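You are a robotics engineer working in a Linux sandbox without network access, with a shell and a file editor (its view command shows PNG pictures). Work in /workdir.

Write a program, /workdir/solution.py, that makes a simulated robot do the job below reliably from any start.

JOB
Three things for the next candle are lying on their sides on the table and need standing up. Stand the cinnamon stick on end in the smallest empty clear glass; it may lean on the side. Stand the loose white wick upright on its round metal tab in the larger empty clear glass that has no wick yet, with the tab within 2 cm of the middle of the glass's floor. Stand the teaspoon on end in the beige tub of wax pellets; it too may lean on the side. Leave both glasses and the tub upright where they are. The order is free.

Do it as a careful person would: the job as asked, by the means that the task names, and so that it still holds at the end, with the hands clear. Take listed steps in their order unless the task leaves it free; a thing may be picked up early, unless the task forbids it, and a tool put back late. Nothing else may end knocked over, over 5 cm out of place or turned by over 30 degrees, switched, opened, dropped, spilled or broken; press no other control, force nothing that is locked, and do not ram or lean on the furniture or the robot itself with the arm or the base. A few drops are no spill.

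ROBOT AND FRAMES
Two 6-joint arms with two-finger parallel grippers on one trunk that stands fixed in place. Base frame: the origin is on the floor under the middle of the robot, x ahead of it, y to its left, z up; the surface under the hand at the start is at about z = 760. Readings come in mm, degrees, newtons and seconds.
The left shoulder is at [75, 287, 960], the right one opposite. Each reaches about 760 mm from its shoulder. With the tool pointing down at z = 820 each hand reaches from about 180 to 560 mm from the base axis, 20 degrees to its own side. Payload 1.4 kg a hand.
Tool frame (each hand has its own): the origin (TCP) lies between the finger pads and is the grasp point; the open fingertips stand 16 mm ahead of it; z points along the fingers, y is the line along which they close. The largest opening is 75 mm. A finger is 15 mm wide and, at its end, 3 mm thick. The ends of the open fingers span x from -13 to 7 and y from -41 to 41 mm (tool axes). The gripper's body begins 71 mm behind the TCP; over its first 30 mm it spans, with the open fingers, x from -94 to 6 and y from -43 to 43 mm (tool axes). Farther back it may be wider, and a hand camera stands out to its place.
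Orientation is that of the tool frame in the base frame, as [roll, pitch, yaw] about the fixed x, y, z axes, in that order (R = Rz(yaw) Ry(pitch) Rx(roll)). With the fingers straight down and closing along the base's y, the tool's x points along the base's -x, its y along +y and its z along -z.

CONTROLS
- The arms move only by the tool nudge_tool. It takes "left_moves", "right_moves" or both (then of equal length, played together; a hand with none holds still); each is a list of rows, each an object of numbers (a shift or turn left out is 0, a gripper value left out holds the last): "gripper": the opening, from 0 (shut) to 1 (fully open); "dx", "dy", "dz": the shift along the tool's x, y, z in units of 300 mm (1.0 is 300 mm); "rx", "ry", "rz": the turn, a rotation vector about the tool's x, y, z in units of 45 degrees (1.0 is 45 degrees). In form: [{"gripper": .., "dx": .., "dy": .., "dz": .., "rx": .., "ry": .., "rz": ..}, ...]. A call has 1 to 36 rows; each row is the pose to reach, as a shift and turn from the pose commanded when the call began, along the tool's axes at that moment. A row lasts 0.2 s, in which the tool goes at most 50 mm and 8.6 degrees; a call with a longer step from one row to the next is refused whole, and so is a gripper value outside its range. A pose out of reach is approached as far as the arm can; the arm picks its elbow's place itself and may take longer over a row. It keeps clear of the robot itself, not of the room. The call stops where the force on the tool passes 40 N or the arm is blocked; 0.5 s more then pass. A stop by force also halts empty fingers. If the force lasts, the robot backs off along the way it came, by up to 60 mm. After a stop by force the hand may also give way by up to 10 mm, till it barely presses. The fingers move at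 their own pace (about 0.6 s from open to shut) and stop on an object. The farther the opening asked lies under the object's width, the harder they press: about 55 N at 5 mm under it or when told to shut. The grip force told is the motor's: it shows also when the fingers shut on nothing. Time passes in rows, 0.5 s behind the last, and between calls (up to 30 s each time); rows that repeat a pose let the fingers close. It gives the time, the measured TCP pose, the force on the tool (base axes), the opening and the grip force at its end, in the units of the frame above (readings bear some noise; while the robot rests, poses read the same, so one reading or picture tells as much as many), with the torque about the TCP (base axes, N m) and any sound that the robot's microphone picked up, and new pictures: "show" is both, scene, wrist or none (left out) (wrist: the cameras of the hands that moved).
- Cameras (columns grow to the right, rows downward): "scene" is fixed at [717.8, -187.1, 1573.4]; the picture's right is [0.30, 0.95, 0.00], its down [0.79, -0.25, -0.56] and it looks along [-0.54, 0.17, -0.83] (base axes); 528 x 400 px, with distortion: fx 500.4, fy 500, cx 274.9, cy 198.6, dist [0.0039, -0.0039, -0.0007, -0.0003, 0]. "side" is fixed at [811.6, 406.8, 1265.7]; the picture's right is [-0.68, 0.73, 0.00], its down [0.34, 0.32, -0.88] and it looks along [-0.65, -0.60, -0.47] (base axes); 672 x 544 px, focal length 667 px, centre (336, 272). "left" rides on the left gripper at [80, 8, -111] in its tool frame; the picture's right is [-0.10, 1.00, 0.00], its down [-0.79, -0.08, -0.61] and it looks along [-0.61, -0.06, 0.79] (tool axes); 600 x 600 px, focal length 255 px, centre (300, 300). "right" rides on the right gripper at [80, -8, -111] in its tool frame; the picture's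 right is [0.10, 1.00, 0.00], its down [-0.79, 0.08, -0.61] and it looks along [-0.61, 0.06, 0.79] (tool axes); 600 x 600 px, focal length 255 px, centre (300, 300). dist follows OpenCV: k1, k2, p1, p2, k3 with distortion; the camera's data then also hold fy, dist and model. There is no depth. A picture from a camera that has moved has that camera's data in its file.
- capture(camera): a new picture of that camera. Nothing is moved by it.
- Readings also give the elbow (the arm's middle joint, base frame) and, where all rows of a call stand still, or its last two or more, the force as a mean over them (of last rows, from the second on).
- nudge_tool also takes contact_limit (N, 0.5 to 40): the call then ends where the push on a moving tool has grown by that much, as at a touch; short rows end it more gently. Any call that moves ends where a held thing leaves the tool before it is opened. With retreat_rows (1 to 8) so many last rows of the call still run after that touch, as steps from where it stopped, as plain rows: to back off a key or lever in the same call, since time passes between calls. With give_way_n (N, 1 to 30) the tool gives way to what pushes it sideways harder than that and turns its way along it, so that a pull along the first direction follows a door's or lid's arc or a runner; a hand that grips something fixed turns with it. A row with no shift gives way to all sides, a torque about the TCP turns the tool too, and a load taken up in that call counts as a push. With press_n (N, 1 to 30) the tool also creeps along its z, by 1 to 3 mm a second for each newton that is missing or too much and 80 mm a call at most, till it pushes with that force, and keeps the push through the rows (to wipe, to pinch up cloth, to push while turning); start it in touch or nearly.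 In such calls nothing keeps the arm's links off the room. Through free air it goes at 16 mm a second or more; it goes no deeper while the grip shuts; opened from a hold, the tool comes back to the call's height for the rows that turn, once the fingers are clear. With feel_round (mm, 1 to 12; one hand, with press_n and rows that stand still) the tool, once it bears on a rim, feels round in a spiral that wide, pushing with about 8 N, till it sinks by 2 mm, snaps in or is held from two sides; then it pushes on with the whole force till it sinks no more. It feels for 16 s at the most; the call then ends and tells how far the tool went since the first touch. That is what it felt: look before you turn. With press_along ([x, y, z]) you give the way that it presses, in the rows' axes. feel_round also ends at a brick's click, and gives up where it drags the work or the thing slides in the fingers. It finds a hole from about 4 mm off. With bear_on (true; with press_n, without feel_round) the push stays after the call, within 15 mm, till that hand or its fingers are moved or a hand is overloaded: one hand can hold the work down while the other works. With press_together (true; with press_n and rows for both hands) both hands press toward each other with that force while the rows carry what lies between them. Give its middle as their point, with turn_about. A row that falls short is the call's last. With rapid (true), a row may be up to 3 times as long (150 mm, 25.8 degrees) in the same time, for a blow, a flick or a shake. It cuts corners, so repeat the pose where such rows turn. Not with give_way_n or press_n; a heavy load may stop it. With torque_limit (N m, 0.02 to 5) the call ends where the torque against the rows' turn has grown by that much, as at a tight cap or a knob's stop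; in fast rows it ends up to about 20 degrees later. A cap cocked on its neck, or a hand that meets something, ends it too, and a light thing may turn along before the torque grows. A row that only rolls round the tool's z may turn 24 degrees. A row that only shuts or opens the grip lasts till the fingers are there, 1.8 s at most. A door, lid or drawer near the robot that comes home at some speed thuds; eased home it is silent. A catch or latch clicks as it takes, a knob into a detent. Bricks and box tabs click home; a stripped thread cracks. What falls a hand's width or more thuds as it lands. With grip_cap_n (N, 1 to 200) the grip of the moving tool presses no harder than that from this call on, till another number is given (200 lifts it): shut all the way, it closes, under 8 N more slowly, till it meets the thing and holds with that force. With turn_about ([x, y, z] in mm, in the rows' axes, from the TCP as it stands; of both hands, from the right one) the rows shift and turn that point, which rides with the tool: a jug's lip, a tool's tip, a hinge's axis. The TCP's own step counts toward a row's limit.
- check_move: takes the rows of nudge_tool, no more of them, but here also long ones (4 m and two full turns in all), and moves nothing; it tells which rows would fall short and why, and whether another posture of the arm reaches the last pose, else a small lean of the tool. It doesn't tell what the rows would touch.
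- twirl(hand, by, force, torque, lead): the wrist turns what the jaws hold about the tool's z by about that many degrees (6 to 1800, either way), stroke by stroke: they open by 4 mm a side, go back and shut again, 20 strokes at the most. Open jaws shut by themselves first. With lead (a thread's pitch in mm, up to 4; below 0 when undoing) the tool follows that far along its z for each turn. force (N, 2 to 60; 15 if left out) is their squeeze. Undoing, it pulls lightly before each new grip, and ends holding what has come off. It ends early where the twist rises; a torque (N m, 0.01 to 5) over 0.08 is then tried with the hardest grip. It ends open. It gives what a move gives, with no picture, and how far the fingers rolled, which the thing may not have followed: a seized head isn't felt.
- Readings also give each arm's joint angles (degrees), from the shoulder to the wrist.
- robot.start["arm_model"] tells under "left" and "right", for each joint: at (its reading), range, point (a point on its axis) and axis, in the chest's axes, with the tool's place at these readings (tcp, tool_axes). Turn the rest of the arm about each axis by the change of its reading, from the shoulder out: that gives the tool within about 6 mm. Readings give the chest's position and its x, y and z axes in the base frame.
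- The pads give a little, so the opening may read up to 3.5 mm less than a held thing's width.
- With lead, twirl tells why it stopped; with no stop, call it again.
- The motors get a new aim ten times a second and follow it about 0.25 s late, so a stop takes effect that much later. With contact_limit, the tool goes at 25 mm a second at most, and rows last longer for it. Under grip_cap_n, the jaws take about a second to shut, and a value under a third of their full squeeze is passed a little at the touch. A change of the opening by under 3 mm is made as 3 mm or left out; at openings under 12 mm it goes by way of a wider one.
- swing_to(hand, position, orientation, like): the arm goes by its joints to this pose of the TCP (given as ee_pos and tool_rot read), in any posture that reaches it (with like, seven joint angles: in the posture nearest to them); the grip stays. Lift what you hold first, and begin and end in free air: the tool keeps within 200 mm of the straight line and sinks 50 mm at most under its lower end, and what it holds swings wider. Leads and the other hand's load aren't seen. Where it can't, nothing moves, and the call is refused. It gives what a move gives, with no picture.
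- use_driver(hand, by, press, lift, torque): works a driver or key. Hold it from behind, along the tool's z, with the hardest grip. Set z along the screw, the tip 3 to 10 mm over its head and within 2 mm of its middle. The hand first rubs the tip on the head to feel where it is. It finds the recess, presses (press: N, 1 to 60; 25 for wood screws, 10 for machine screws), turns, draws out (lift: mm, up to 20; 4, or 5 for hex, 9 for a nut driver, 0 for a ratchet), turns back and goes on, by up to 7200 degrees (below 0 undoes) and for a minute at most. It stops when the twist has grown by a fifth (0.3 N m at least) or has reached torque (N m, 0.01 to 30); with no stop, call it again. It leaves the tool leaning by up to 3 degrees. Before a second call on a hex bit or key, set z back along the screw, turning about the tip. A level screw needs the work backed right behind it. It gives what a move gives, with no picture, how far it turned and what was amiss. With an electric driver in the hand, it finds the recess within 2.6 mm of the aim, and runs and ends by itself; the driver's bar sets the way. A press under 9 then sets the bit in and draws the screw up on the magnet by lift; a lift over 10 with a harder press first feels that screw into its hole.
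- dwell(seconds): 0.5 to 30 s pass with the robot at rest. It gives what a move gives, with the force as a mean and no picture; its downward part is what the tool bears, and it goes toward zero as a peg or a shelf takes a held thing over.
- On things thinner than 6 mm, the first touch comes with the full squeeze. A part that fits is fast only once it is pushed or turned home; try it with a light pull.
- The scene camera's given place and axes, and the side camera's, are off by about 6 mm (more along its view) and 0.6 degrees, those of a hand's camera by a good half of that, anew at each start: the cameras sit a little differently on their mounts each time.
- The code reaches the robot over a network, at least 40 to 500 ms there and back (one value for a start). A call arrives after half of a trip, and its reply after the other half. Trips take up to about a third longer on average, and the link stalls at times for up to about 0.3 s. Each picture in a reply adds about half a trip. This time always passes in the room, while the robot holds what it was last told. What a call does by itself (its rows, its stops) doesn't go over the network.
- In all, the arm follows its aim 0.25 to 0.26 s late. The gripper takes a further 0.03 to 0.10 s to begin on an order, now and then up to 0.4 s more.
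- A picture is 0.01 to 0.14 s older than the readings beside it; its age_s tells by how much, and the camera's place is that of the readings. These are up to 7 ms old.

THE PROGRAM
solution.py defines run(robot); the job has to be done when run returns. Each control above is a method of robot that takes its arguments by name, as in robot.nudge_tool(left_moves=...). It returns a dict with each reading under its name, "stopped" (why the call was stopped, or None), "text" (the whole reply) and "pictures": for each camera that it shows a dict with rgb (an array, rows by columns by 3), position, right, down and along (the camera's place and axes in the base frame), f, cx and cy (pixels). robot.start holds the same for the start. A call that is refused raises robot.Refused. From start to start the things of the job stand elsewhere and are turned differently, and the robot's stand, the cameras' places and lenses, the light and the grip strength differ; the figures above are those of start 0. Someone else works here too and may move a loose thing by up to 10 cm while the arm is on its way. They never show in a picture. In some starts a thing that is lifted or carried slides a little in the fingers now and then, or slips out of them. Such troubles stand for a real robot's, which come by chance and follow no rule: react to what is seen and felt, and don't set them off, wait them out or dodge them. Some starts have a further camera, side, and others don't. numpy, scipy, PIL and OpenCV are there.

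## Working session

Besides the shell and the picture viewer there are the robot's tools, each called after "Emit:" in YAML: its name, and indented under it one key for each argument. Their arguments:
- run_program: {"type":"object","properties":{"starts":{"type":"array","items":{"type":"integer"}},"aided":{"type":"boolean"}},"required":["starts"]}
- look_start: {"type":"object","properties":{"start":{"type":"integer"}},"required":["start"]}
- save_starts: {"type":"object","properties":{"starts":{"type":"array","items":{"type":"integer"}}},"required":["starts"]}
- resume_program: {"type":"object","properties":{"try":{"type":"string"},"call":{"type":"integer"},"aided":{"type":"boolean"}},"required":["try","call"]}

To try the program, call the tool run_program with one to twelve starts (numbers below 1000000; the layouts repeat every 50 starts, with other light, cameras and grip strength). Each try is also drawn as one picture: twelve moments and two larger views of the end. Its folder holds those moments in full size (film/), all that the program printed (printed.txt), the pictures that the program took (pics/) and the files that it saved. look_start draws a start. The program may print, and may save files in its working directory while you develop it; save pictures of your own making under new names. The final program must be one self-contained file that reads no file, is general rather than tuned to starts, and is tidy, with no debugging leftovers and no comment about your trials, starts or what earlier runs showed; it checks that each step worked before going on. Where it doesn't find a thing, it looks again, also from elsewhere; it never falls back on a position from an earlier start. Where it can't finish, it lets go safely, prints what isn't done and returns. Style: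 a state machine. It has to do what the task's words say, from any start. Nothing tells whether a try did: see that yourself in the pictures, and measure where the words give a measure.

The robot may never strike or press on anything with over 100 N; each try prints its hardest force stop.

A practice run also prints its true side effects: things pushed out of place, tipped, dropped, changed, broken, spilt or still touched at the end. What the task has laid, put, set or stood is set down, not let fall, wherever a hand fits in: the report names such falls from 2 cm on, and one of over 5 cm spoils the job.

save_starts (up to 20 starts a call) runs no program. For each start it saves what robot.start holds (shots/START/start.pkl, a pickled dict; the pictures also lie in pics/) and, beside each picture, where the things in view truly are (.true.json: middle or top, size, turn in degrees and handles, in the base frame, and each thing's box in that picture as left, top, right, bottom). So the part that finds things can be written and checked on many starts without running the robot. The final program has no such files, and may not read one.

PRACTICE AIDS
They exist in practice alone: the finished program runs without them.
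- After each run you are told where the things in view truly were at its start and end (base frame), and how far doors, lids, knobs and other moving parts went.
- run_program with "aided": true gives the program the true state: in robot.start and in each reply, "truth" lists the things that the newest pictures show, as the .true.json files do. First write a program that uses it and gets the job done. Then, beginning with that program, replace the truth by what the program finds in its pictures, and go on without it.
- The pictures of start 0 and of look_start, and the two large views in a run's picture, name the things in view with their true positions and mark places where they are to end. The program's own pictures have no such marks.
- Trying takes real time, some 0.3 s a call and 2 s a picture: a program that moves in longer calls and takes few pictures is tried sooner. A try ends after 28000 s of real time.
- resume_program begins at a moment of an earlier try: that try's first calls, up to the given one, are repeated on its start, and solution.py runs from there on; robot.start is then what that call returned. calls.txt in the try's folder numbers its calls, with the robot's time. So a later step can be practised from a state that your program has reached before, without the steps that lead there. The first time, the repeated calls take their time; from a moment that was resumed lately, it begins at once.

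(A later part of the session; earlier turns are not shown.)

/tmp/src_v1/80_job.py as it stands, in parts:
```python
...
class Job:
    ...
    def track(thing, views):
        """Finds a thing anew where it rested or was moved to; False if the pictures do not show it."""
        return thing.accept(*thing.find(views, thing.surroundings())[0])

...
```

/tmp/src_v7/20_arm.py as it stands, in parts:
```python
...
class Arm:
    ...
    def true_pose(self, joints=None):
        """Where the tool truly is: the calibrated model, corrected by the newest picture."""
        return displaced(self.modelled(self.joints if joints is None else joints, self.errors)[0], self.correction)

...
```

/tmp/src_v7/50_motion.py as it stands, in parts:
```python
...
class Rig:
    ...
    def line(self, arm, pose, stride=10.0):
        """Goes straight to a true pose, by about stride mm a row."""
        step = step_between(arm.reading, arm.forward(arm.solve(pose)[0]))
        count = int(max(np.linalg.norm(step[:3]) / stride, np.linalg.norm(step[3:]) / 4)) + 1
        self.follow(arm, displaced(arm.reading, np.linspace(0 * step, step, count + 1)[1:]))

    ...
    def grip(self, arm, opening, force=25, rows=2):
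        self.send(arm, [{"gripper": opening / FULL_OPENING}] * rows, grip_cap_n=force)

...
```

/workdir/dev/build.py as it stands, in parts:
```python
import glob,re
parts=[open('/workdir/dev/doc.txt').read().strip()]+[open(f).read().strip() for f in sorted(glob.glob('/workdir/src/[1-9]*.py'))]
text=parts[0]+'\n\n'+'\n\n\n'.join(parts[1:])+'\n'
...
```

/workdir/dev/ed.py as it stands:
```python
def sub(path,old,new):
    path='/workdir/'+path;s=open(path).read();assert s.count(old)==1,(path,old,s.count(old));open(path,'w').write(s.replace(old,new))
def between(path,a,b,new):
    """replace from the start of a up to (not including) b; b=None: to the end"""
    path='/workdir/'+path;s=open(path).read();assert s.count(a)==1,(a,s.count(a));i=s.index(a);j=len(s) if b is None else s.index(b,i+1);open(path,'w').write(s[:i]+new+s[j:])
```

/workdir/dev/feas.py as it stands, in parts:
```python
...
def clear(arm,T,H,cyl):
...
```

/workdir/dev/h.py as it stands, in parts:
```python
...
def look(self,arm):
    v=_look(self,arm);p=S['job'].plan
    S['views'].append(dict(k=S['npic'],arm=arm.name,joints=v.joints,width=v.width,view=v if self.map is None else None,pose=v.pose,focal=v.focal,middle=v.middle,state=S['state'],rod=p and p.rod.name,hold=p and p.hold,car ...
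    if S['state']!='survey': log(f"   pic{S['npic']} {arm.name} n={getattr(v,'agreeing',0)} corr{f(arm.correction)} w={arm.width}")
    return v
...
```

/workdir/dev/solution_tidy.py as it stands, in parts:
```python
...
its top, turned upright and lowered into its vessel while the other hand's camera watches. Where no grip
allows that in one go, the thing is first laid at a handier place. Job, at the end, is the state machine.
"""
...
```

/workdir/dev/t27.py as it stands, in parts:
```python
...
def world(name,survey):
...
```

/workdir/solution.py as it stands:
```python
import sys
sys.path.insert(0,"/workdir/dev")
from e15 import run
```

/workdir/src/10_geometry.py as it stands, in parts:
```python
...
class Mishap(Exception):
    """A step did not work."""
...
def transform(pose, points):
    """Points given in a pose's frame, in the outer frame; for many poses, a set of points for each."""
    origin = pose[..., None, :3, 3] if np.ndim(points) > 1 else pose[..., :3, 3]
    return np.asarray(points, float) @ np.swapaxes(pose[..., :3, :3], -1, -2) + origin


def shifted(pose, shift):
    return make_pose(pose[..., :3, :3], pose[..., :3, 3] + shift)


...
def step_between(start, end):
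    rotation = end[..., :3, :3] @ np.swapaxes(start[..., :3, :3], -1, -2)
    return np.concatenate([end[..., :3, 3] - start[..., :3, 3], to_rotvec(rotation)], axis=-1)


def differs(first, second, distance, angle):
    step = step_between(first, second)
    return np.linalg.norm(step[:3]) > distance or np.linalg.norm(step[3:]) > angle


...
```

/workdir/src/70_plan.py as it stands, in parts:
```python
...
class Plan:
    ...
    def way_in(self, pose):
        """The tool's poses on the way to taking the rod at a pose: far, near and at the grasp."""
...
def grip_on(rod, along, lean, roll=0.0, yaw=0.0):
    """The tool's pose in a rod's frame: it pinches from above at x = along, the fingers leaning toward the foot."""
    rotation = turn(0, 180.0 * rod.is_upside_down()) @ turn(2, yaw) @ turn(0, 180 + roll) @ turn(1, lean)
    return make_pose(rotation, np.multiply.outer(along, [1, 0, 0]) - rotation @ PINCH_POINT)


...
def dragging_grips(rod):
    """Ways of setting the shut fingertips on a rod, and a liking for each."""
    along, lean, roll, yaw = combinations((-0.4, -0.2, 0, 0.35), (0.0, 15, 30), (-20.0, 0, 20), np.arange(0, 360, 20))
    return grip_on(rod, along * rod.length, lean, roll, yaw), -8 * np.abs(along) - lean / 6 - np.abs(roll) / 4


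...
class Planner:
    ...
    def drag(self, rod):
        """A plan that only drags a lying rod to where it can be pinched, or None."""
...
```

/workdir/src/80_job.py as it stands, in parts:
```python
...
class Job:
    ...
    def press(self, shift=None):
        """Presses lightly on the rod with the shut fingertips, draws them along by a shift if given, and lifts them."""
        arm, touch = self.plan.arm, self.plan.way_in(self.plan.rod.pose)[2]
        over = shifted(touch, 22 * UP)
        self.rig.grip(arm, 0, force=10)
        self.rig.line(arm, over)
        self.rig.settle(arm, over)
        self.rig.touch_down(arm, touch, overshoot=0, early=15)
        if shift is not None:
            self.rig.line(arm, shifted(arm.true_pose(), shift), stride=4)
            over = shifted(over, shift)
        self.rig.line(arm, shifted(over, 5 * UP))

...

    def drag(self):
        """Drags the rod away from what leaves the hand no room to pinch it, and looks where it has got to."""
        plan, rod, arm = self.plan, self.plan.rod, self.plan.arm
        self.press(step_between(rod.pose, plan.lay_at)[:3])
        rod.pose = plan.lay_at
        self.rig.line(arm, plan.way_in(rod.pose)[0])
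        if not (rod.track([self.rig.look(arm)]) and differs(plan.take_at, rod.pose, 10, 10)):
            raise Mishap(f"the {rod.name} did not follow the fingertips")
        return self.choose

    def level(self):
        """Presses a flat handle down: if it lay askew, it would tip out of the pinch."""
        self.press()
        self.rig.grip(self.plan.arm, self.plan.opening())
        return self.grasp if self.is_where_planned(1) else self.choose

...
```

Emit:
run_program:
  starts: [56,1,4,30,32]
  aided: true

```text
start 56: the program ran to its end; ended at 954 s after 467 calls; force stops 0; side effects: none; picture: runs/030_start56/film.png
truly, at the start (base frame, mm): cinnamon stick middle [287.0, 113.0, 765.0], turned -175.0 degrees; votive glass top [447.0, 72.0, 767.0], turned 7.0 degrees; tabbed wick middle [310.0, 10.0, 765.0], turned -90.0 degrees; middle of the spare jar's floor top [539.0, -82.0, 767.0], turned 107.0 degrees; teaspoon middle [248.0, 217.0, 767.0], turned 168.0 degrees; wax pellet tub middle [430.0, 210.0, 804.0], turned -90.0 degrees; rosewood chopstick middle [552.0, 216.0, 843.0], turned 77.0 degrees; rose petal middle [479.0, 304.0, 763.0], turned 8.0 degrees; votive glass middle [447.0, 72.0, 791.0], turned 7.0 degrees; rose petal middle [494.0, 318.0, 763.0], turned 6.0 degrees; rose petal middle [512.0, 299.0, 763.0], turned 11.0 degrees; rose petal middle [521.0, 305.0, 763.0], turned -80.0 degrees; amber candle jar middle [559.0, 193.0, 817.0], turned -90.0 degrees; rose petal middle [537.0, 298.0, 763.0], turned -57.0 degrees; spare jar middle [539.0, -82.0, 801.0], turned 107.0 degrees; rose bud middle [601.0, 275.0, 765.0], turned -79.0 degrees
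truly, at the end (base frame, mm): cinnamon stick middle [439.0, 78.0, 807.0], turned -38.0 degrees; votive glass top [447.0, 72.0, 767.0], turned 8.0 degrees; tabbed wick middle [541.0, -82.0, 827.0], turned -19.0 degrees; middle of the spare jar's floor top [539.0, -82.0, 767.0], turned 107.0 degrees; teaspoon middle [428.0, 218.0, 842.0], turned -47.0 degrees; wax pellet tub middle [428.0, 212.0, 804.0], turned -93.0 degrees; rosewood chopstick middle [552.0, 216.0, 843.0], turned 77.0 degrees; rose petal middle [479.0, 304.0, 763.0], turned 8.0 degrees; rose petal middle [494.0, 318.0, 763.0], turned 6.0 degrees; rose petal middle [507.0, 314.0, 762.0], turned -170.0 degrees; rose petal middle [512.0, 299.0, 763.0], turned 11.0 degrees; rose petal middle [515.0, 291.0, 763.0], turned -119.0 degrees; rose petal middle [515.0, 313.0, 762.0], turned -54.0 degrees; rose petal middle [521.0, 305.0, 763.0], turned -80.0 degrees; rose petal middle [537.0, 298.0, 763.0], turned -57.0 degrees; amber candle jar middle [559.0, 193.0, 817.0], turned -90.0 degrees
Trouble: the left arm stopped in row 6 (left hand): the held thing left the tool; the commanded pose is now the measured one
Done: standing the cinnamon stick in the small glass.
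Done: standing the wick in the larger glass.
Done: standing the teaspoon in the tub.

start 1: the program ran to its end; ended at 972 s after 400 calls; force stops 0; side effects: none; picture: runs/030_start1/film.png
truly, at the start (base frame, mm): cinnamon stick middle [380.0, 40.0, 765.0], turned -90.0 degrees; votive glass top [566.0, 0.0, 767.0], turned 90.0 degrees; tabbed wick middle [410.0, -40.0, 765.0], turned -90.0 degrees; middle of the spare jar's floor top [673.0, -164.0, 767.0], turned 94.0 degrees; teaspoon middle [421.0, 286.0, 767.0], turned 108.0 degrees; wax pellet tub middle [530.0, 160.0, 804.0], turned -90.0 degrees; votive glass middle [566.0, 0.0, 791.0], turned 90.0 degrees; rose petal middle [579.0, 254.0, 763.0], turned 8.0 degrees; rosewood chopstick middle [652.0, 166.0, 843.0], turned 77.0 degrees; rose petal middle [594.0, 267.0, 763.0], turned 6.0 degrees; rose petal middle [612.0, 249.0, 763.0], turned 11.0 degrees; right table drawer middle [492.0, 100.0, 648.0], slid to 0.0 (shut 0.0, open 320.0); rose petal middle [621.0, 254.0, 763.0], turned -80.0 degrees; amber candle jar middle [659.0, 143.0, 817.0], turned -90.0 degrees; rose petal middle [637.0, 248.0, 763.0], turned -57.0 degrees
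truly, at the end (base frame, mm): cinnamon stick middle [398.0, 107.0, 765.0], turned -90.0 degrees; votive glass top [566.0, 0.0, 767.0], turned 90.0 degrees; tabbed wick middle [406.0, -48.0, 765.0], turned -171.0 degrees; middle of the spare jar's floor top [673.0, -164.0, 767.0], turned 94.0 degrees; teaspoon middle [497.0, 343.0, 767.0], turned 110.0 degrees; wax tub top [530.0, 160.0, 764.0], turned -90.0 degrees; rose petal middle [579.0, 254.0, 763.0], turned 8.0 degrees; rose petal middle [594.0, 267.0, 763.0], turned 6.0 degrees; rose petal middle [607.0, 264.0, 762.0], turned -170.0 degrees; rose petal middle [615.0, 263.0, 762.0], turned -54.0 degrees; rose petal middle [612.0, 249.0, 763.0], turned 11.0 degrees; rose petal middle [621.0, 254.0, 763.0], turned -80.0 degrees; rose petal middle [615.0, 241.0, 763.0], turned -119.0 degrees; rose petal middle [637.0, 248.0, 763.0], turned -57.0 degrees; wax pellet tub middle [530.0, 160.0, 804.0], turned -90.0 degrees; rose petal middle [674.0, 341.0, 763.0], turned -102.0 degrees
truly, parts that move: right table drawer slides from 0 (shut) to 320 (open) mm: 0 at the start, 0 to 0 on the way, 0 at the end
cinna at 0 tilt 0 want [-39.4 -6.6] got [-31.0 -0.3] turn 0 tilt 0 err 1
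wick at 0 tilt 0 want [25.6 -30.7] got [11.9 -15.1] turn -135 tilt 93 err 1
teasp at 0 tilt 0 want [1.3 -40.0] got [-0.6 -1.9] turn 0 tilt 18 err 2 FAIL the teaspoon did not follow the fingertips
cinna at -17 tilt 15 want [-13.7 37.6] got [-8.2 14.9] turn -1 tilt 0 err 24 FAIL the cinnamon stick did not follow the fingert
wick at 42 tilt 20 want [-4.5 39.7] got [-4.9 17.6] turn 47 tilt 93 err 1
teasp at 49 tilt 0 want [1.8 -40.0] got [-1.6 -33.2] turn 0 tilt 18 err 1
cinna at 0 tilt 0 want [25.5 30.8] got [5.0 5.0] turn 0 tilt 0 err 1 FAIL the cinnamon stick did not follow the fingert
wick at -24 tilt 0 want [-1.5 -40.0] got [-1.9 -21.9] turn -14 tilt 93 err 1
teasp at 49 tilt 0 want [27.2 -29.3] got [21.3 -22.4] turn -1 tilt 5 err 1
cinna at -17 tilt 25 want [39.4 -7.0] got [23.0 -8.1] turn 1 tilt 0 err 1
wick at -48 tilt 20 want [-6.6 39.5] got [-2.5 14.8] turn 21 tilt 93 err 132
teasp at 0 tilt 0 want [15.3 -37.0] got [12.1 -32.0] turn 3 tilt 18 err 2

start 4: the program ran to its end; ended at 899 s after 343 calls; force stops 1, the hardest at 40 N; side effects: none; picture: runs/030_start4/film.png
truly, at the start (base frame, mm): cinnamon stick middle [280.0, 40.0, 765.0], turned -90.0 degrees; votive glass top [522.0, -33.0, 767.0], turned -19.0 degrees; tabbed wick middle [310.0, -40.0, 765.0], turned -90.0 degrees; middle of the spare jar's floor top [586.0, -135.0, 767.0], turned 21.0 degrees; teaspoon middle [322.0, 257.0, 767.0], turned 95.0 degrees; wax pellet tub middle [430.0, 160.0, 804.0], turned -90.0 degrees; rosewood chopstick middle [552.0, 166.0, 843.0], turned 77.0 degrees; rose petal middle [479.0, 254.0, 763.0], turned 8.0 degrees; votive glass middle [522.0, -33.0, 791.0], turned -19.0 degrees; rose petal middle [494.0, 268.0, 763.0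], turned 6.0 degrees; amber candle jar middle [559.0, 143.0, 817.0], turned -90.0 degrees; rose petal middle [515.0, 241.0, 763.0], turned -119.0 degrees; rose petal middle [512.0, 249.0, 763.0], turned 11.0 degrees; rose petal middle [507.0, 264.0, 762.0], turned -170.0 degrees; rose petal middle [515.0, 263.0, 762.0], turned -54.0 degrees; rose petal middle [521.0, 255.0, 763.0], turned -80.0 degrees
truly, at the end (base frame, mm): cinnamon stick middle [278.0, 163.0, 765.0], turned -89.0 degrees; votive glass top [522.0, -33.0, 767.0], turned -19.0 degrees; tabbed wick middle [356.0, -29.0, 765.0], turned -152.0 degrees; middle of the spare jar's floor top [586.0, -135.0, 767.0], turned 21.0 degrees; teaspoon middle [370.0, 324.0, 767.0], turned 93.0 degrees; rose petal middle [479.0, 254.0, 763.0], turned 8.0 degrees; wax pellet tub middle [430.0, 160.0, 804.0], turned -90.0 degrees; rose petal middle [494.0, 268.0, 763.0], turned 6.0 degrees; rose petal middle [507.0, 264.0, 762.0], turned -170.0 degrees; rose petal middle [512.0, 249.0, 763.0], turned 11.0 degrees; rose petal middle [515.0, 263.0, 762.0], turned -54.0 degrees; rose petal middle [515.0, 241.0, 763.0], turned -119.0 degrees; rose petal middle [521.0, 255.0, 763.0], turned -80.0 degrees; rose petal middle [537.0, 248.0, 763.0], turned -57.0 degrees; rosewood chopstick middle [552.0, 166.0, 843.0], turned 77.0 degrees; rose petal middle [574.0, 341.0, 763.0], turned -102.0 degrees
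cinna at 0 tilt 0 want [39.4 6.6] got [25.0 -1.9] turn 0 tilt 0 err 1
wick at 0 tilt 0 want [0.4 40.0] got [-0.9 15.0] turn 99 tilt 93 err 15 FAIL the left arm stopped in row 12 (left hand): t
teasp at 0 tilt 0 want [32.1 -23.9] got [5.0 -0.5] turn 0 tilt 13 err 1 FAIL the teaspoon did not follow the fingertips
cinna at 0 tilt 15 want [34.6 -20.1] got [30.0 -16.0] turn 0 tilt 0 err 1
wick at -24 tilt 0 want [0.3 40.0] moved
teasp at 0 tilt 0 want [32.1 -23.9] got [27.7 -14.0] turn 1 tilt 18 err 2
cinna at 29 tilt 20 want [39.5 6.3] got [38.0 2.9] turn 1 tilt 0 err 0
wick at 0 tilt 0 want [6.0 39.5] got [0.0 7.1] turn -162 tilt 93 err 1 FAIL the wick did not follow the fingertips
teasp at 49 tilt 0 want [22.2 -33.3] got [26.7 -28.3] turn -4 tilt 18 err 2
cinna at -17 tilt 20 want [35.0 19.4] got [30.3 16.5] turn 0 tilt 0 err 0
wick at 0 tilt 0 want [-5.2 39.7] got [-4.0 25.3] turn 1 tilt 93 err 2
teasp at -56 tilt 20 want [25.8 -30.6] got [5.0 -10.0] turn 1 tilt 18 err 2

start 30: the program ran to its end; ended at 733 s after 387 calls; force stops 0; side effects: none; picture: runs/030_start30/film.png
truly, at the start (base frame, mm): cinnamon stick middle [277.0, 91.0, 765.0], turned 60.0 degrees; votive glass top [439.0, -1.0, 767.0], turned -21.0 degrees; tabbed wick middle [310.0, -40.0, 765.0], turned -90.0 degrees; middle of the spare jar's floor top [411.0, -121.0, 767.0], turned -180.0 degrees; teaspoon middle [313.0, 294.0, 767.0], turned 61.0 degrees; wax pellet tub middle [430.0, 160.0, 804.0], turned -90.0 degrees; spare jar middle [411.0, -121.0, 801.0], turned -180.0 degrees; votive glass middle [439.0, -1.0, 791.0], turned -21.0 degrees; rosewood chopstick middle [552.0, 166.0, 843.0], turned 78.0 degrees; rose petal middle [479.0, 254.0, 763.0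], turned 8.0 degrees; amber candle jar middle [559.0, 143.0, 817.0], turned -90.0 degrees; rose petal middle [537.0, 248.0, 763.0], turned -57.0 degrees; rose bud middle [601.0, 225.0, 765.0], turned -79.0 degrees; rose bud middle [606.0, 236.0, 766.0], turned 105.0 degrees; rose bud middle [621.0, 229.0, 767.0], turned 12.0 degrees; rose bud middle [626.0, 215.0, 767.0], turned -115.0 degrees
truly, at the end (base frame, mm): cinnamon stick middle [288.0, 159.0, 765.0], turned 59.0 degrees; votive glass top [439.0, -1.0, 767.0], turned -21.0 degrees; tabbed wick middle [334.0, -12.0, 765.0], turned -177.0 degrees; middle of the spare jar's floor top [411.0, -121.0, 767.0], turned -180.0 degrees; teaspoon middle [302.0, 329.0, 767.0], turned 64.0 degrees; wax pellet tub middle [430.0, 160.0, 804.0], turned -90.0 degrees; rose petal middle [479.0, 254.0, 763.0], turned 8.0 degrees; rose petal middle [494.0, 268.0, 763.0], turned 6.0 degrees; rose petal middle [507.0, 264.0, 762.0], turned -170.0 degrees; rose petal middle [512.0, 249.0, 763.0], turned 11.0 degrees; rose petal middle [515.0, 264.0, 762.0], turned -54.0 degrees; rose petal middle [514.0, 241.0, 763.0], turned -119.0 degrees; rose petal middle [521.0, 255.0, 763.0], turned -80.0 degrees; rose petal middle [537.0, 248.0, 763.0], turned -57.0 degrees; rosewood chopstick middle [552.0, 166.0, 843.0], turned 78.0 degrees; rose petal middle [574.0, 341.0, 763.0], turned -102.0 degrees
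cinna at 0 tilt 0 want [-40.0 0.1] got [-34.4 -2.0] turn 0 tilt 0 err 1
wick at 0 tilt 0 want [-13.5 37.6] got [-0.0 12.0] turn 112 tilt 93 err 1
teasp at 0 tilt 0 want [40.0 -1.9] got [36.2 2.4] turn 0 tilt 0 err 0
cinna at 0 tilt 20 want [-40.0 0.6] got [-39.8 7.1] turn 0 tilt 0 err 2
wick at 0 tilt 0 want [-21.7 33.6] got [-1.2 8.2] turn -14 tilt 93 err 0 FAIL the wick did not follow the fingertips
teasp at 49 tilt 0 want [-37.1 15.0] got [-35.1 13.7] turn 3 tilt 13 err 1
cinna at 0 tilt 0 want [37.6 -13.8] got [26.8 -6.4] turn -1 tilt 0 err 1
wick at 0 tilt 0 want [-30.3 26.1] got [-1.5 13.5] turn 175 tilt 93 err 2
teasp at -28 tilt 20 want [39.7 -4.5] got [37.4 4.7] turn 0 tilt 18 err 2
cinna at 0 tilt 0 want [-20.3 -34.5] got [-17.3 -22.3] turn 0 tilt 0 err 1
wick at 0 tilt 0 want [-39.5 5.6] got [-23.7 -1.7] turn 0 tilt 93 err 1
teasp at 0 tilt 20 want [-38.4 -11.1] got [-12.6 2.2] turn 0 tilt 18 err 1

start 32: the program ran to its end; ended at 780 s after 407 calls; force stops 0; side effects: none; picture: runs/030_start32/film.png
truly, at the start (base frame, mm): cinnamon stick middle [448.0, -128.0, 765.0], turned -33.0 degrees; votive glass top [639.0, -72.0, 767.0], turned -132.0 degrees; tabbed wick middle [510.0, -90.0, 765.0], turned -90.0 degrees; middle of the spare jar's floor top [524.0, -243.0, 767.0], turned -54.0 degrees; teaspoon middle [502.0, 208.0, 767.0], turned 91.0 degrees; wax tub top [630.0, 110.0, 764.0], turned -90.0 degrees; wax pellet tub middle [630.0, 110.0, 804.0], turned -90.0 degrees; spare jar middle [524.0, -243.0, 801.0], turned -54.0 degrees; votive glass middle [639.0, -72.0, 791.0], turned -132.0 degrees; rose petal middle [679.0, 204.0, 763.0], turned 8.0 degrees
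truly, at the end (base frame, mm): cinnamon stick middle [451.0, -65.0, 765.0], turned -36.0 degrees; votive glass top [639.0, -72.0, 767.0], turned -132.0 degrees; tabbed wick middle [515.0, -50.0, 765.0], turned 14.0 degrees; middle of the spare jar's floor top [524.0, -243.0, 767.0], turned -54.0 degrees; teaspoon middle [487.0, 274.0, 767.0], turned 84.0 degrees; wax tub top [630.0, 110.0, 764.0], turned -90.0 degrees; wax pellet tub middle [630.0, 110.0, 804.0], turned -90.0 degrees; rose petal middle [679.0, 204.0, 763.0], turned 8.0 degrees; rose petal middle [694.0, 217.0, 763.0], turned 6.0 degrees; rose petal middle [707.0, 214.0, 762.0], turned -170.0 degrees; rose petal middle [715.0, 213.0, 762.0], turned -54.0 degrees; rose petal middle [712.0, 199.0, 763.0], turned 11.0 degrees; rose petal middle [715.0, 191.0, 763.0], turned -119.0 degrees; rose petal middle [721.0, 204.0, 763.0], turned -80.0 degrees; rose petal middle [737.0, 198.0, 763.0], turned -57.0 degrees; spare jar middle [524.0, -243.0, 801.0], turned -54.0 degrees
truly, parts that move: right table drawer slides from 0 (shut) to 320 (open) mm: 0 at the start, 0 to 0 on the way, 0 at the end
cinna at 0 tilt 0 want [-15.2 37.0] got [-14.1 14.7] turn 1 tilt 0 err 1
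wick at 0 tilt 20 want [-39.3 7.2] got [-5.0 -0.9] turn 74 tilt 93 err 0 FAIL the wick did not follow the fingertips
teasp at 0 tilt 0 want [39.1 -8.3] got [31.1 1.4] turn 1 tilt 18 err 2
cinna at 0 tilt 0 want [59.6 -67.4] got [10.6 -11.0] turn 0 tilt 0 err 1
wick at 0 tilt 20 want [-34.4 20.3] got [-12.0 1.1] turn -158 tilt 93 err 2 FAIL the wick did not follow the fingertips
teasp at 0 tilt 20 want [-1.7 -40.0] got [2.4 13.9] turn -7 tilt 18 err 1
cinna at 29 tilt 20 want [26.6 -29.8] got [22.7 -24.7] turn -4 tilt 0 err 2
wick at 0 tilt 20 want [-37.7 13.2] got [-22.1 7.4] turn -172 tilt 93 err 0
teasp at -56 tilt 30 want [28.2 -28.4] got [-313.6 21.7] turn -101 tilt 18 err 1 FAIL the teaspoon is not where it was
cinna at 0 tilt 20 want [17.3 -36.1] got [14.2 -33.0] turn 0 tilt 0 err 2
wick at -48 tilt 20 want [-4.9 39.7] got [0.2 1.0] turn 0 tilt 93 err 56
teasp at 0 tilt 30 want [38.7 10.1] got [33.1 0.3] turn -1 tilt 13 err 1
```

```bash
cd /workdir; cp dev/solution_028.py solution.py; echo == 56; grep -v "pic[0-9]" runs/030_start56/log.txt | grep -v "mem " | cut -c1-130 | awk '/teaspoon left|teaspoon right/{f=1} f' | grep -E "^[0-9]|MISH|SLID|teaspoon" | head -40; echo == 1; grep -B14 "err 132" runs/030_start1/log.txt | cut -c1-150; echo == 4; grep -B9 "RESULT wick.*arm stopped" runs/030_start4/log.txt | cut -c1-200; echo == 32;  grep -B10 -E "err 56|not where it was$" runs/030_start32/log.txt | cut -c1-150
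```

```text
== 56
436s c209 r11m approach teaspoon left lean 18 bearing 0.0 lay [280.0 220.0]
   teaspoon 1.02 [247.1 217.6 767.0] err[-1.3 0.3 0.0] tilt 90.0 yaw 167 | true 0 168.0 [760.0, 774.0]
   teaspoon 1.05 [248.2 217.3 767.0] err[-0.2 0.0 0.0] tilt 90.0 yaw 167 | true 0 168.0 [760.0, 774.0]
461s c216 r11m level 
   teaspoon 1.05 [248.0 217.3 767.0] err[-0.4 0.0 0.0] tilt 90.0 yaw 167 | true 0 168.0 [760.0, 774.0]
490s c236 r12m grasp 
   MISHAP the left arm stopped in row 6 (left hand): the held thing left the tool; the commanded pose is now the measured one
516s c252 r12m recover 
520s c253 r12m survey 
   teaspoon 0.72 [253.6 217.5 767.0] err[-0.8 1.1 0.0] tilt 90.0 yaw 165 | true 5 166.0 [759.0, 775.0]
602s c290 r14m choose 
602s c290 r14m approach teaspoon left lean -0 bearing 0.0 lay [298.6 139.5]
   teaspoon 1.01 [254.1 216.9 767.0] err[-0.3 0.6 0.0] tilt 90.0 yaw 167 | true 5 166.0 [759.0, 775.0]
   teaspoon 1.00 [254.0 217.1 767.0] err[-0.4 0.8 0.0] tilt 90.0 yaw 167 | true 5 166.0 [759.0, 775.0]
642s c296 r15m drag 
   !!MOVED teaspoon [255.0, 218.0, 767.0] -> [292.0, 159.0, 767.0] 167.0 166.0 between 658.7 664.3
   !!MOVED teaspoon [292.0, 159.0, 767.0] -> [295.0, 145.0, 767.0] 166.0 164.0 between 664.3 665.9
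   teaspoon 0.92 [293.9 145.6 767.0] err[-1.5 0.3 0.0] tilt 90.0 yaw 165 | true 13 164.0 [757.0, 778.0]
669s c311 r16m choose 
669s c311 r16m approach teaspoon right lean -18 bearing 0.0 lay [305.0 70.0]
   teaspoon 0.98 [294.6 144.6 767.0] err[-0.7 -0.7 0.0] tilt 90.0 yaw 165 | true 13 164.0 [757.0, 778.0]
   teaspoon 0.86 [294.9 145.1 767.0] err[-0.4 -0.2 0.0] tilt 90.0 yaw 164 | true 13 164.0 [757.0, 778.0]
700s c318 r16m level 
   teaspoon 0.90 [293.5 146.3 767.0] err[-1.9 0.1 0.0] tilt 90.0 yaw 164 | true 0 164.0 [760.0, 774.0]
730s c338 r17m grasp 
758s c356 r17m lay 
   teaspoon 0.79 [305.2 72.9 767.0] err[-1.1 0.6 0.0] tilt 90.0 yaw 134 | true 0 135.0 [760.0, 774.0]
778s c369 r18m choose 
778s c369 r18m approach teaspoon right lean 20 bearing 60.0
   teaspoon 0.96 [305.5 72.8 767.0] err[-0.8 0.5 0.0] tilt 90.0 yaw 134 | true 0 135.0 [760.0, 774.0]
   teaspoon 1.01 [306.0 71.8 767.0] err[-0.4 -0.5 0.0] tilt 90.0 yaw 135 | true 0 135.0 [760.0, 774.0]
798s c375 r18m level 
   teaspoon 1.03 [306.4 75.1 767.0] err[0.1 0.9 0.0] tilt 90.0 yaw 136 | true 5 135.0 [759.0, 775.0]
832s c398 r19m grasp 
862s c416 r20m carry 
870s c418 r20m post_watch 
881s c424 r20m align 
895s c434 r21m lower 
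937s c461 r23m release 
946s c464 r24m inspect 
== 1
   !!MOVED cinnamon stick [391.0, 85.0, 765.0] -> [399.0, 107.0, 765.0] -91.0 -90.0 between 828.8 831.9
   pic62 right n=0 corr[-0.6 -1.0 0.3 0.0 -0.2 -0.1] w=0.4
   cinnamon 0.87 [400.6 105.5 765.0] err[0.8 1.0 0.0] tilt 90.0 yaw 91 | true 0 -90.0 [760.0, 769.0]
RESULT cinna at -17 tilt 25 want [39.4 -7.0] got [23.0 -8.1] turn 1 tilt 0 err 1
836s c344 r21m approach wick right lean -17 bearing 0.0 lay [433.5 -51.8]
   pic63 right n=0 corr[-0.4 -1.7 0.0 -0.1 0.1 -0.2] w=0.4
   wick 1.01 [393.4 -51.2 765.0] err[0.5 -0.7 0.0] tilt 93.3 yaw -100 | true 93 168.0 [752.0, 777.0]
   pic64 right n=0 corr[-1.0 -2.2 0.3 -0.0 0.1 -0.2] w=0.4
   wick 1.06 [393.6 -51.5 765.0] err[0.6 -1.0 0.0] tilt 93.3 yaw -100 | true 93 168.0 [752.0, 777.0]
878s c350 r22m drag 
   touch 1.1 [20.3 20.6 20.8 19.5 17.3 13.6 11.2 9.5 7.0 4.3 3.4 3.3 2.3 1.9 1.4 1.0 1.1 1.4] miss [5.7 1.2]
   !!MOVED tabbed wick [398.0, -48.0, 763.0] -> [406.0, -48.0, 765.0] -5.0 -171.0 between 913.2 916.3
   pic65 right n=0 corr[-0.3 -2.1 0.1 -0.2 0.1 -0.2] w=0.4
   wick 0.52 [516.8 24.4 765.0] err[108.9 74.9 0.0] tilt 93.3 yaw -90 | true 93 -171.0 [753.0, 776.0]
RESULT wick at -48 tilt 20 want [-6.6 39.5] got [-2.5 14.8] turn 21 tilt 93 err 132
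== 4
   pic20 left n=0 corr[0.8 0.5 0.4 0.0 -0.0 0.1] w=0.0
   wick 0.89 [310.5 -40.5 765.0] err[0.0 -2.0 0.0] tilt 93.3 yaw -90 | true 93 -90.0 [755.0, 774.0]
   pic21 left n=0 corr[0.7 0.5 -0.0 0.0 -0.1 0.1] w=0.0
   wick 0.87 [310.5 -37.5 765.0] err[0.0 1.0 0.0] tilt 93.3 yaw -90 | true 93 -90.0 [755.0, 774.0]
200s c65 r6m drag 
   touch 1.6 [21.2 20.2 17.4 15.7 13.3 10.9 9.4 7.3 6.2 5.8 4.9 4.3 3.7 3.2 2.8 2.4 2.0 1.7 1.5 1.6 2.1] miss [0.8 -1.5]
   !!MOVED tabbed wick [311.0, -40.0, 763.0] -> [325.0, -39.0, 764.0] -173.0 9.0 between 243.6 246.8
   MISHAP the left arm stopped in row 12 (left hand): the force on the tool passed its limit at 40 N (the readings are from after the stop); the commanded pose is now the measured one
247s c92 r7m recover 
RESULT wick at 0 tilt 0 want [0.4 40.0] got [-0.9 15.0] turn 99 tilt 93 err 15 FAIL the left arm stopped in row 12 (left hand): t
== 32
495s c267 r12m drag 
   touch 5.8 [21.7 15.9 15.8 15.0 12.5 8.8 7.0 6.6 6.6 5.9 5.8 5.6] miss [3.0 -1.3]
   !!MOVED tabbed wick [513.0, -73.0, 764.0] -> [520.0, -58.0, 764.0] 175.0 13.0 between 513.0 515.9
   !!MOVED tabbed wick [520.0, -58.0, 764.0] -> [515.0, -50.0, 764.0] 13.0 14.0 between 515.9 517.3
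   pic40 left n=0 corr[0.8 1.9 -1.5 0.1 -0.1 0.2] w=0.0
   wick 0.92 [516.3 -53.3 765.0] err[0.4 -0.3 0.0] tilt 93.3 yaw -77 | true 93 14.0 [752.0, 777.0]
RESULT wick at 0 tilt 20 want [-37.7 13.2] got [-22.1 7.4] turn -172 tilt 93 err 0
520s c286 r13m approach teaspoon left lean -30 bearing 0.0 lay [515.6 263.3]
   pic41 left n=0 corr[-0.6 0.4 -1.0 0.0 -0.2 0.0] w=0.0
   teaspoon 0.38 REJ [484.8 237.4 767.0] err[1.3 -0.2 0.0] tilt 90.0 yaw 84 | true 18 85.0 [756.0, 779.0]
   MISHAP the teaspoon is not where it was
541s c290 r13m recover 
RESULT teasp at -56 tilt 30 want [28.2 -28.4] got [-313.6 21.7] turn -101 tilt 18 err 1 FAIL the teaspoon is not where it was
--
683s c358 r16m approach wick left lean 7 bearing 0.0 lay [553.8 -40.6]
   pic61 left n=0 corr[-1.2 -0.5 -0.2 -0.0 0.1 -0.1] w=0.0
   wick 0.83 [516.4 -53.2 765.0] err[0.5 -0.2 0.0] tilt 93.3 yaw -76 | true 93 14.0 [752.0, 777.0]
   pic62 left n=0 corr[-1.4 0.1 -0.3 0.0 0.0 -0.1] w=0.0
   wick 0.65 [516.5 -51.6 765.0] err[0.5 1.3 0.0] tilt 93.3 yaw -76 | true 93 14.0 [752.0, 777.0]
700s c364 r17m drag 
   !!MOVED tabbed wick [518.0, -49.0, 764.0] -> [515.0, -50.0, 764.0] 13.0 14.0 between 722.1 723.3
   touch -0.3 [21.6 18.3 16.2 12.3 10.3 9.2 7.4 5.0 4.1 3.6 3.0 2.6 2.1 1.9 -0.3] miss [2.5 -0.7]
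   pic63 left n=0 corr[0.8 2.3 -0.6 0.1 0.1 0.2] w=0.0
   wick 0.56 [467.7 -78.6 765.0] err[-49.3 -25.7 0.0] tilt 93.3 yaw -33 | true 93 14.0 [754.0, 775.0]
RESULT wick at -48 tilt 20 want [-4.9 39.7] got [0.2 1.0] turn 0 tilt 93 err 56
```

```bash
cd /workdir/dev; python - <<'E'
from ed import *
P='src/70_plan.py';J='src/80_job.py'
sub(P,'''    return grip_on(rod, along * rod.length, lean, roll, yaw), -8 * np.abs(along) - lean / 6 - np.abs(roll) / 4
''','''    return grip_on(rod, along * rod.length, lean, roll, yaw), 8 * along - lean / 6 - np.abs(roll) / 4
''')
sub(J,'''            self.rig.line(arm, shifted(arm.true_pose(), shift), stride=4)
''','''            self.rig.line(arm, shifted(arm.true_pose(), shift - 4 * UP), stride=4)
''')
between(J,'    def drag(self):','    def level(self)','''    def drag(self):
        """Drags the rod away from what leaves the hand no room to pinch it; a survey then tells where it has got to."""
        plan, rod, arm = self.plan, self.plan.rod, self.plan.arm
        self.press(step_between(rod.pose, plan.lay_at)[:3])
        for place in (plan.lay_at, plan.take_at):
            self.rig.line(arm, plan.way_in(place)[0])
        if rod.track([self.rig.look(arm)]) and not differs(plan.take_at, rod.pose, 10, 10):
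            raise Mishap(f"the {rod.name} did not follow the fingertips")
        return self.survey

''')
sub('dev/doc.txt','''allows that in one go, the thing is first laid at a handier place. Job, at the end, is the state machine.''',
'''allows that in one go, the thing is first laid at a handier place, and where there is no room to pinch it,
it is first dragged clear. Job, at the end, is the state machine.''')
E
cd ..; python dev/build.py; awk 'length>120{print FILENAME": "FNR}' solution.py; python -c "import solution" && echo imports; cd dev; python - <<'E'
from t27 import *
room,rods,P=world('029_start56',1);rod=rods[2];t=time.time();p=P.drag(rod);print(time.time()-t)
print(p and (p.arm.name,p.lay_at[:3,3],transform(p.grip,PINCH_POINT),p.grip[:3,2]))
E
python t12.py 6 7 41 & python t12.py 42 44 41; wait; cat > /tmp/unused.py <<'E'
import ast,re
src=open('/workdir/solution.py').read();t=ast.parse(src)
names=[n.name for n in ast.walk(t) if isinstance(n,(ast.FunctionDef,ast.ClassDef))]+[x.id for n in t.body if isinstance(n,ast.Assign) for g in n.targets for x in ast.walk(g) if isinstance(x,ast.Name)]+[a.asname or a.name for n in t.body if isinstance(n,(ast.Import,ast.ImportFrom)) for a in n.names]
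print('unused',[n for n in set(names) if len(re.findall(r'\b'+n+r'\b',src))<2]);print('prints',re.findall(r'print\(.*',src));print('files',re.findall(r'open\(|pickle|truth',src))
E
python /tmp/unused.py
```

```text
1642 lines, longest 120
imports
1.6628003120422363
('left', array([297.32,  99.1 , 767.  ]), array([0., 0., 0.]), array([-0., -0., -1.]))
 6 | l( -32, -18,  70) l 20 | l( -30, -15, -30) l 20 | l(   7,   3, -63) l 20 38s
42 | r( -25, -70,  15) r 20 | r 10 | l(   4,   2, -18) l 20 32s
43 | l(  23, -23, -37) r 20 | r(  20,  10,  45) r 20 | l(   8,  -9,  95) l 20 45s
unused []
prints ['print(f"Trouble: {mishap}")', 'print(f"{\'Done\' if rod.stands else \'NOT DONE\'}: standing the {rod.name} in the {rod.vessel.name}.")']
files []
```

```bash
cd /workdir; cp solution.py dev/solution_031.py; rm -rf /tmp/src_v8; cp -r src /tmp/src_v8
```

```text
(no output)
```

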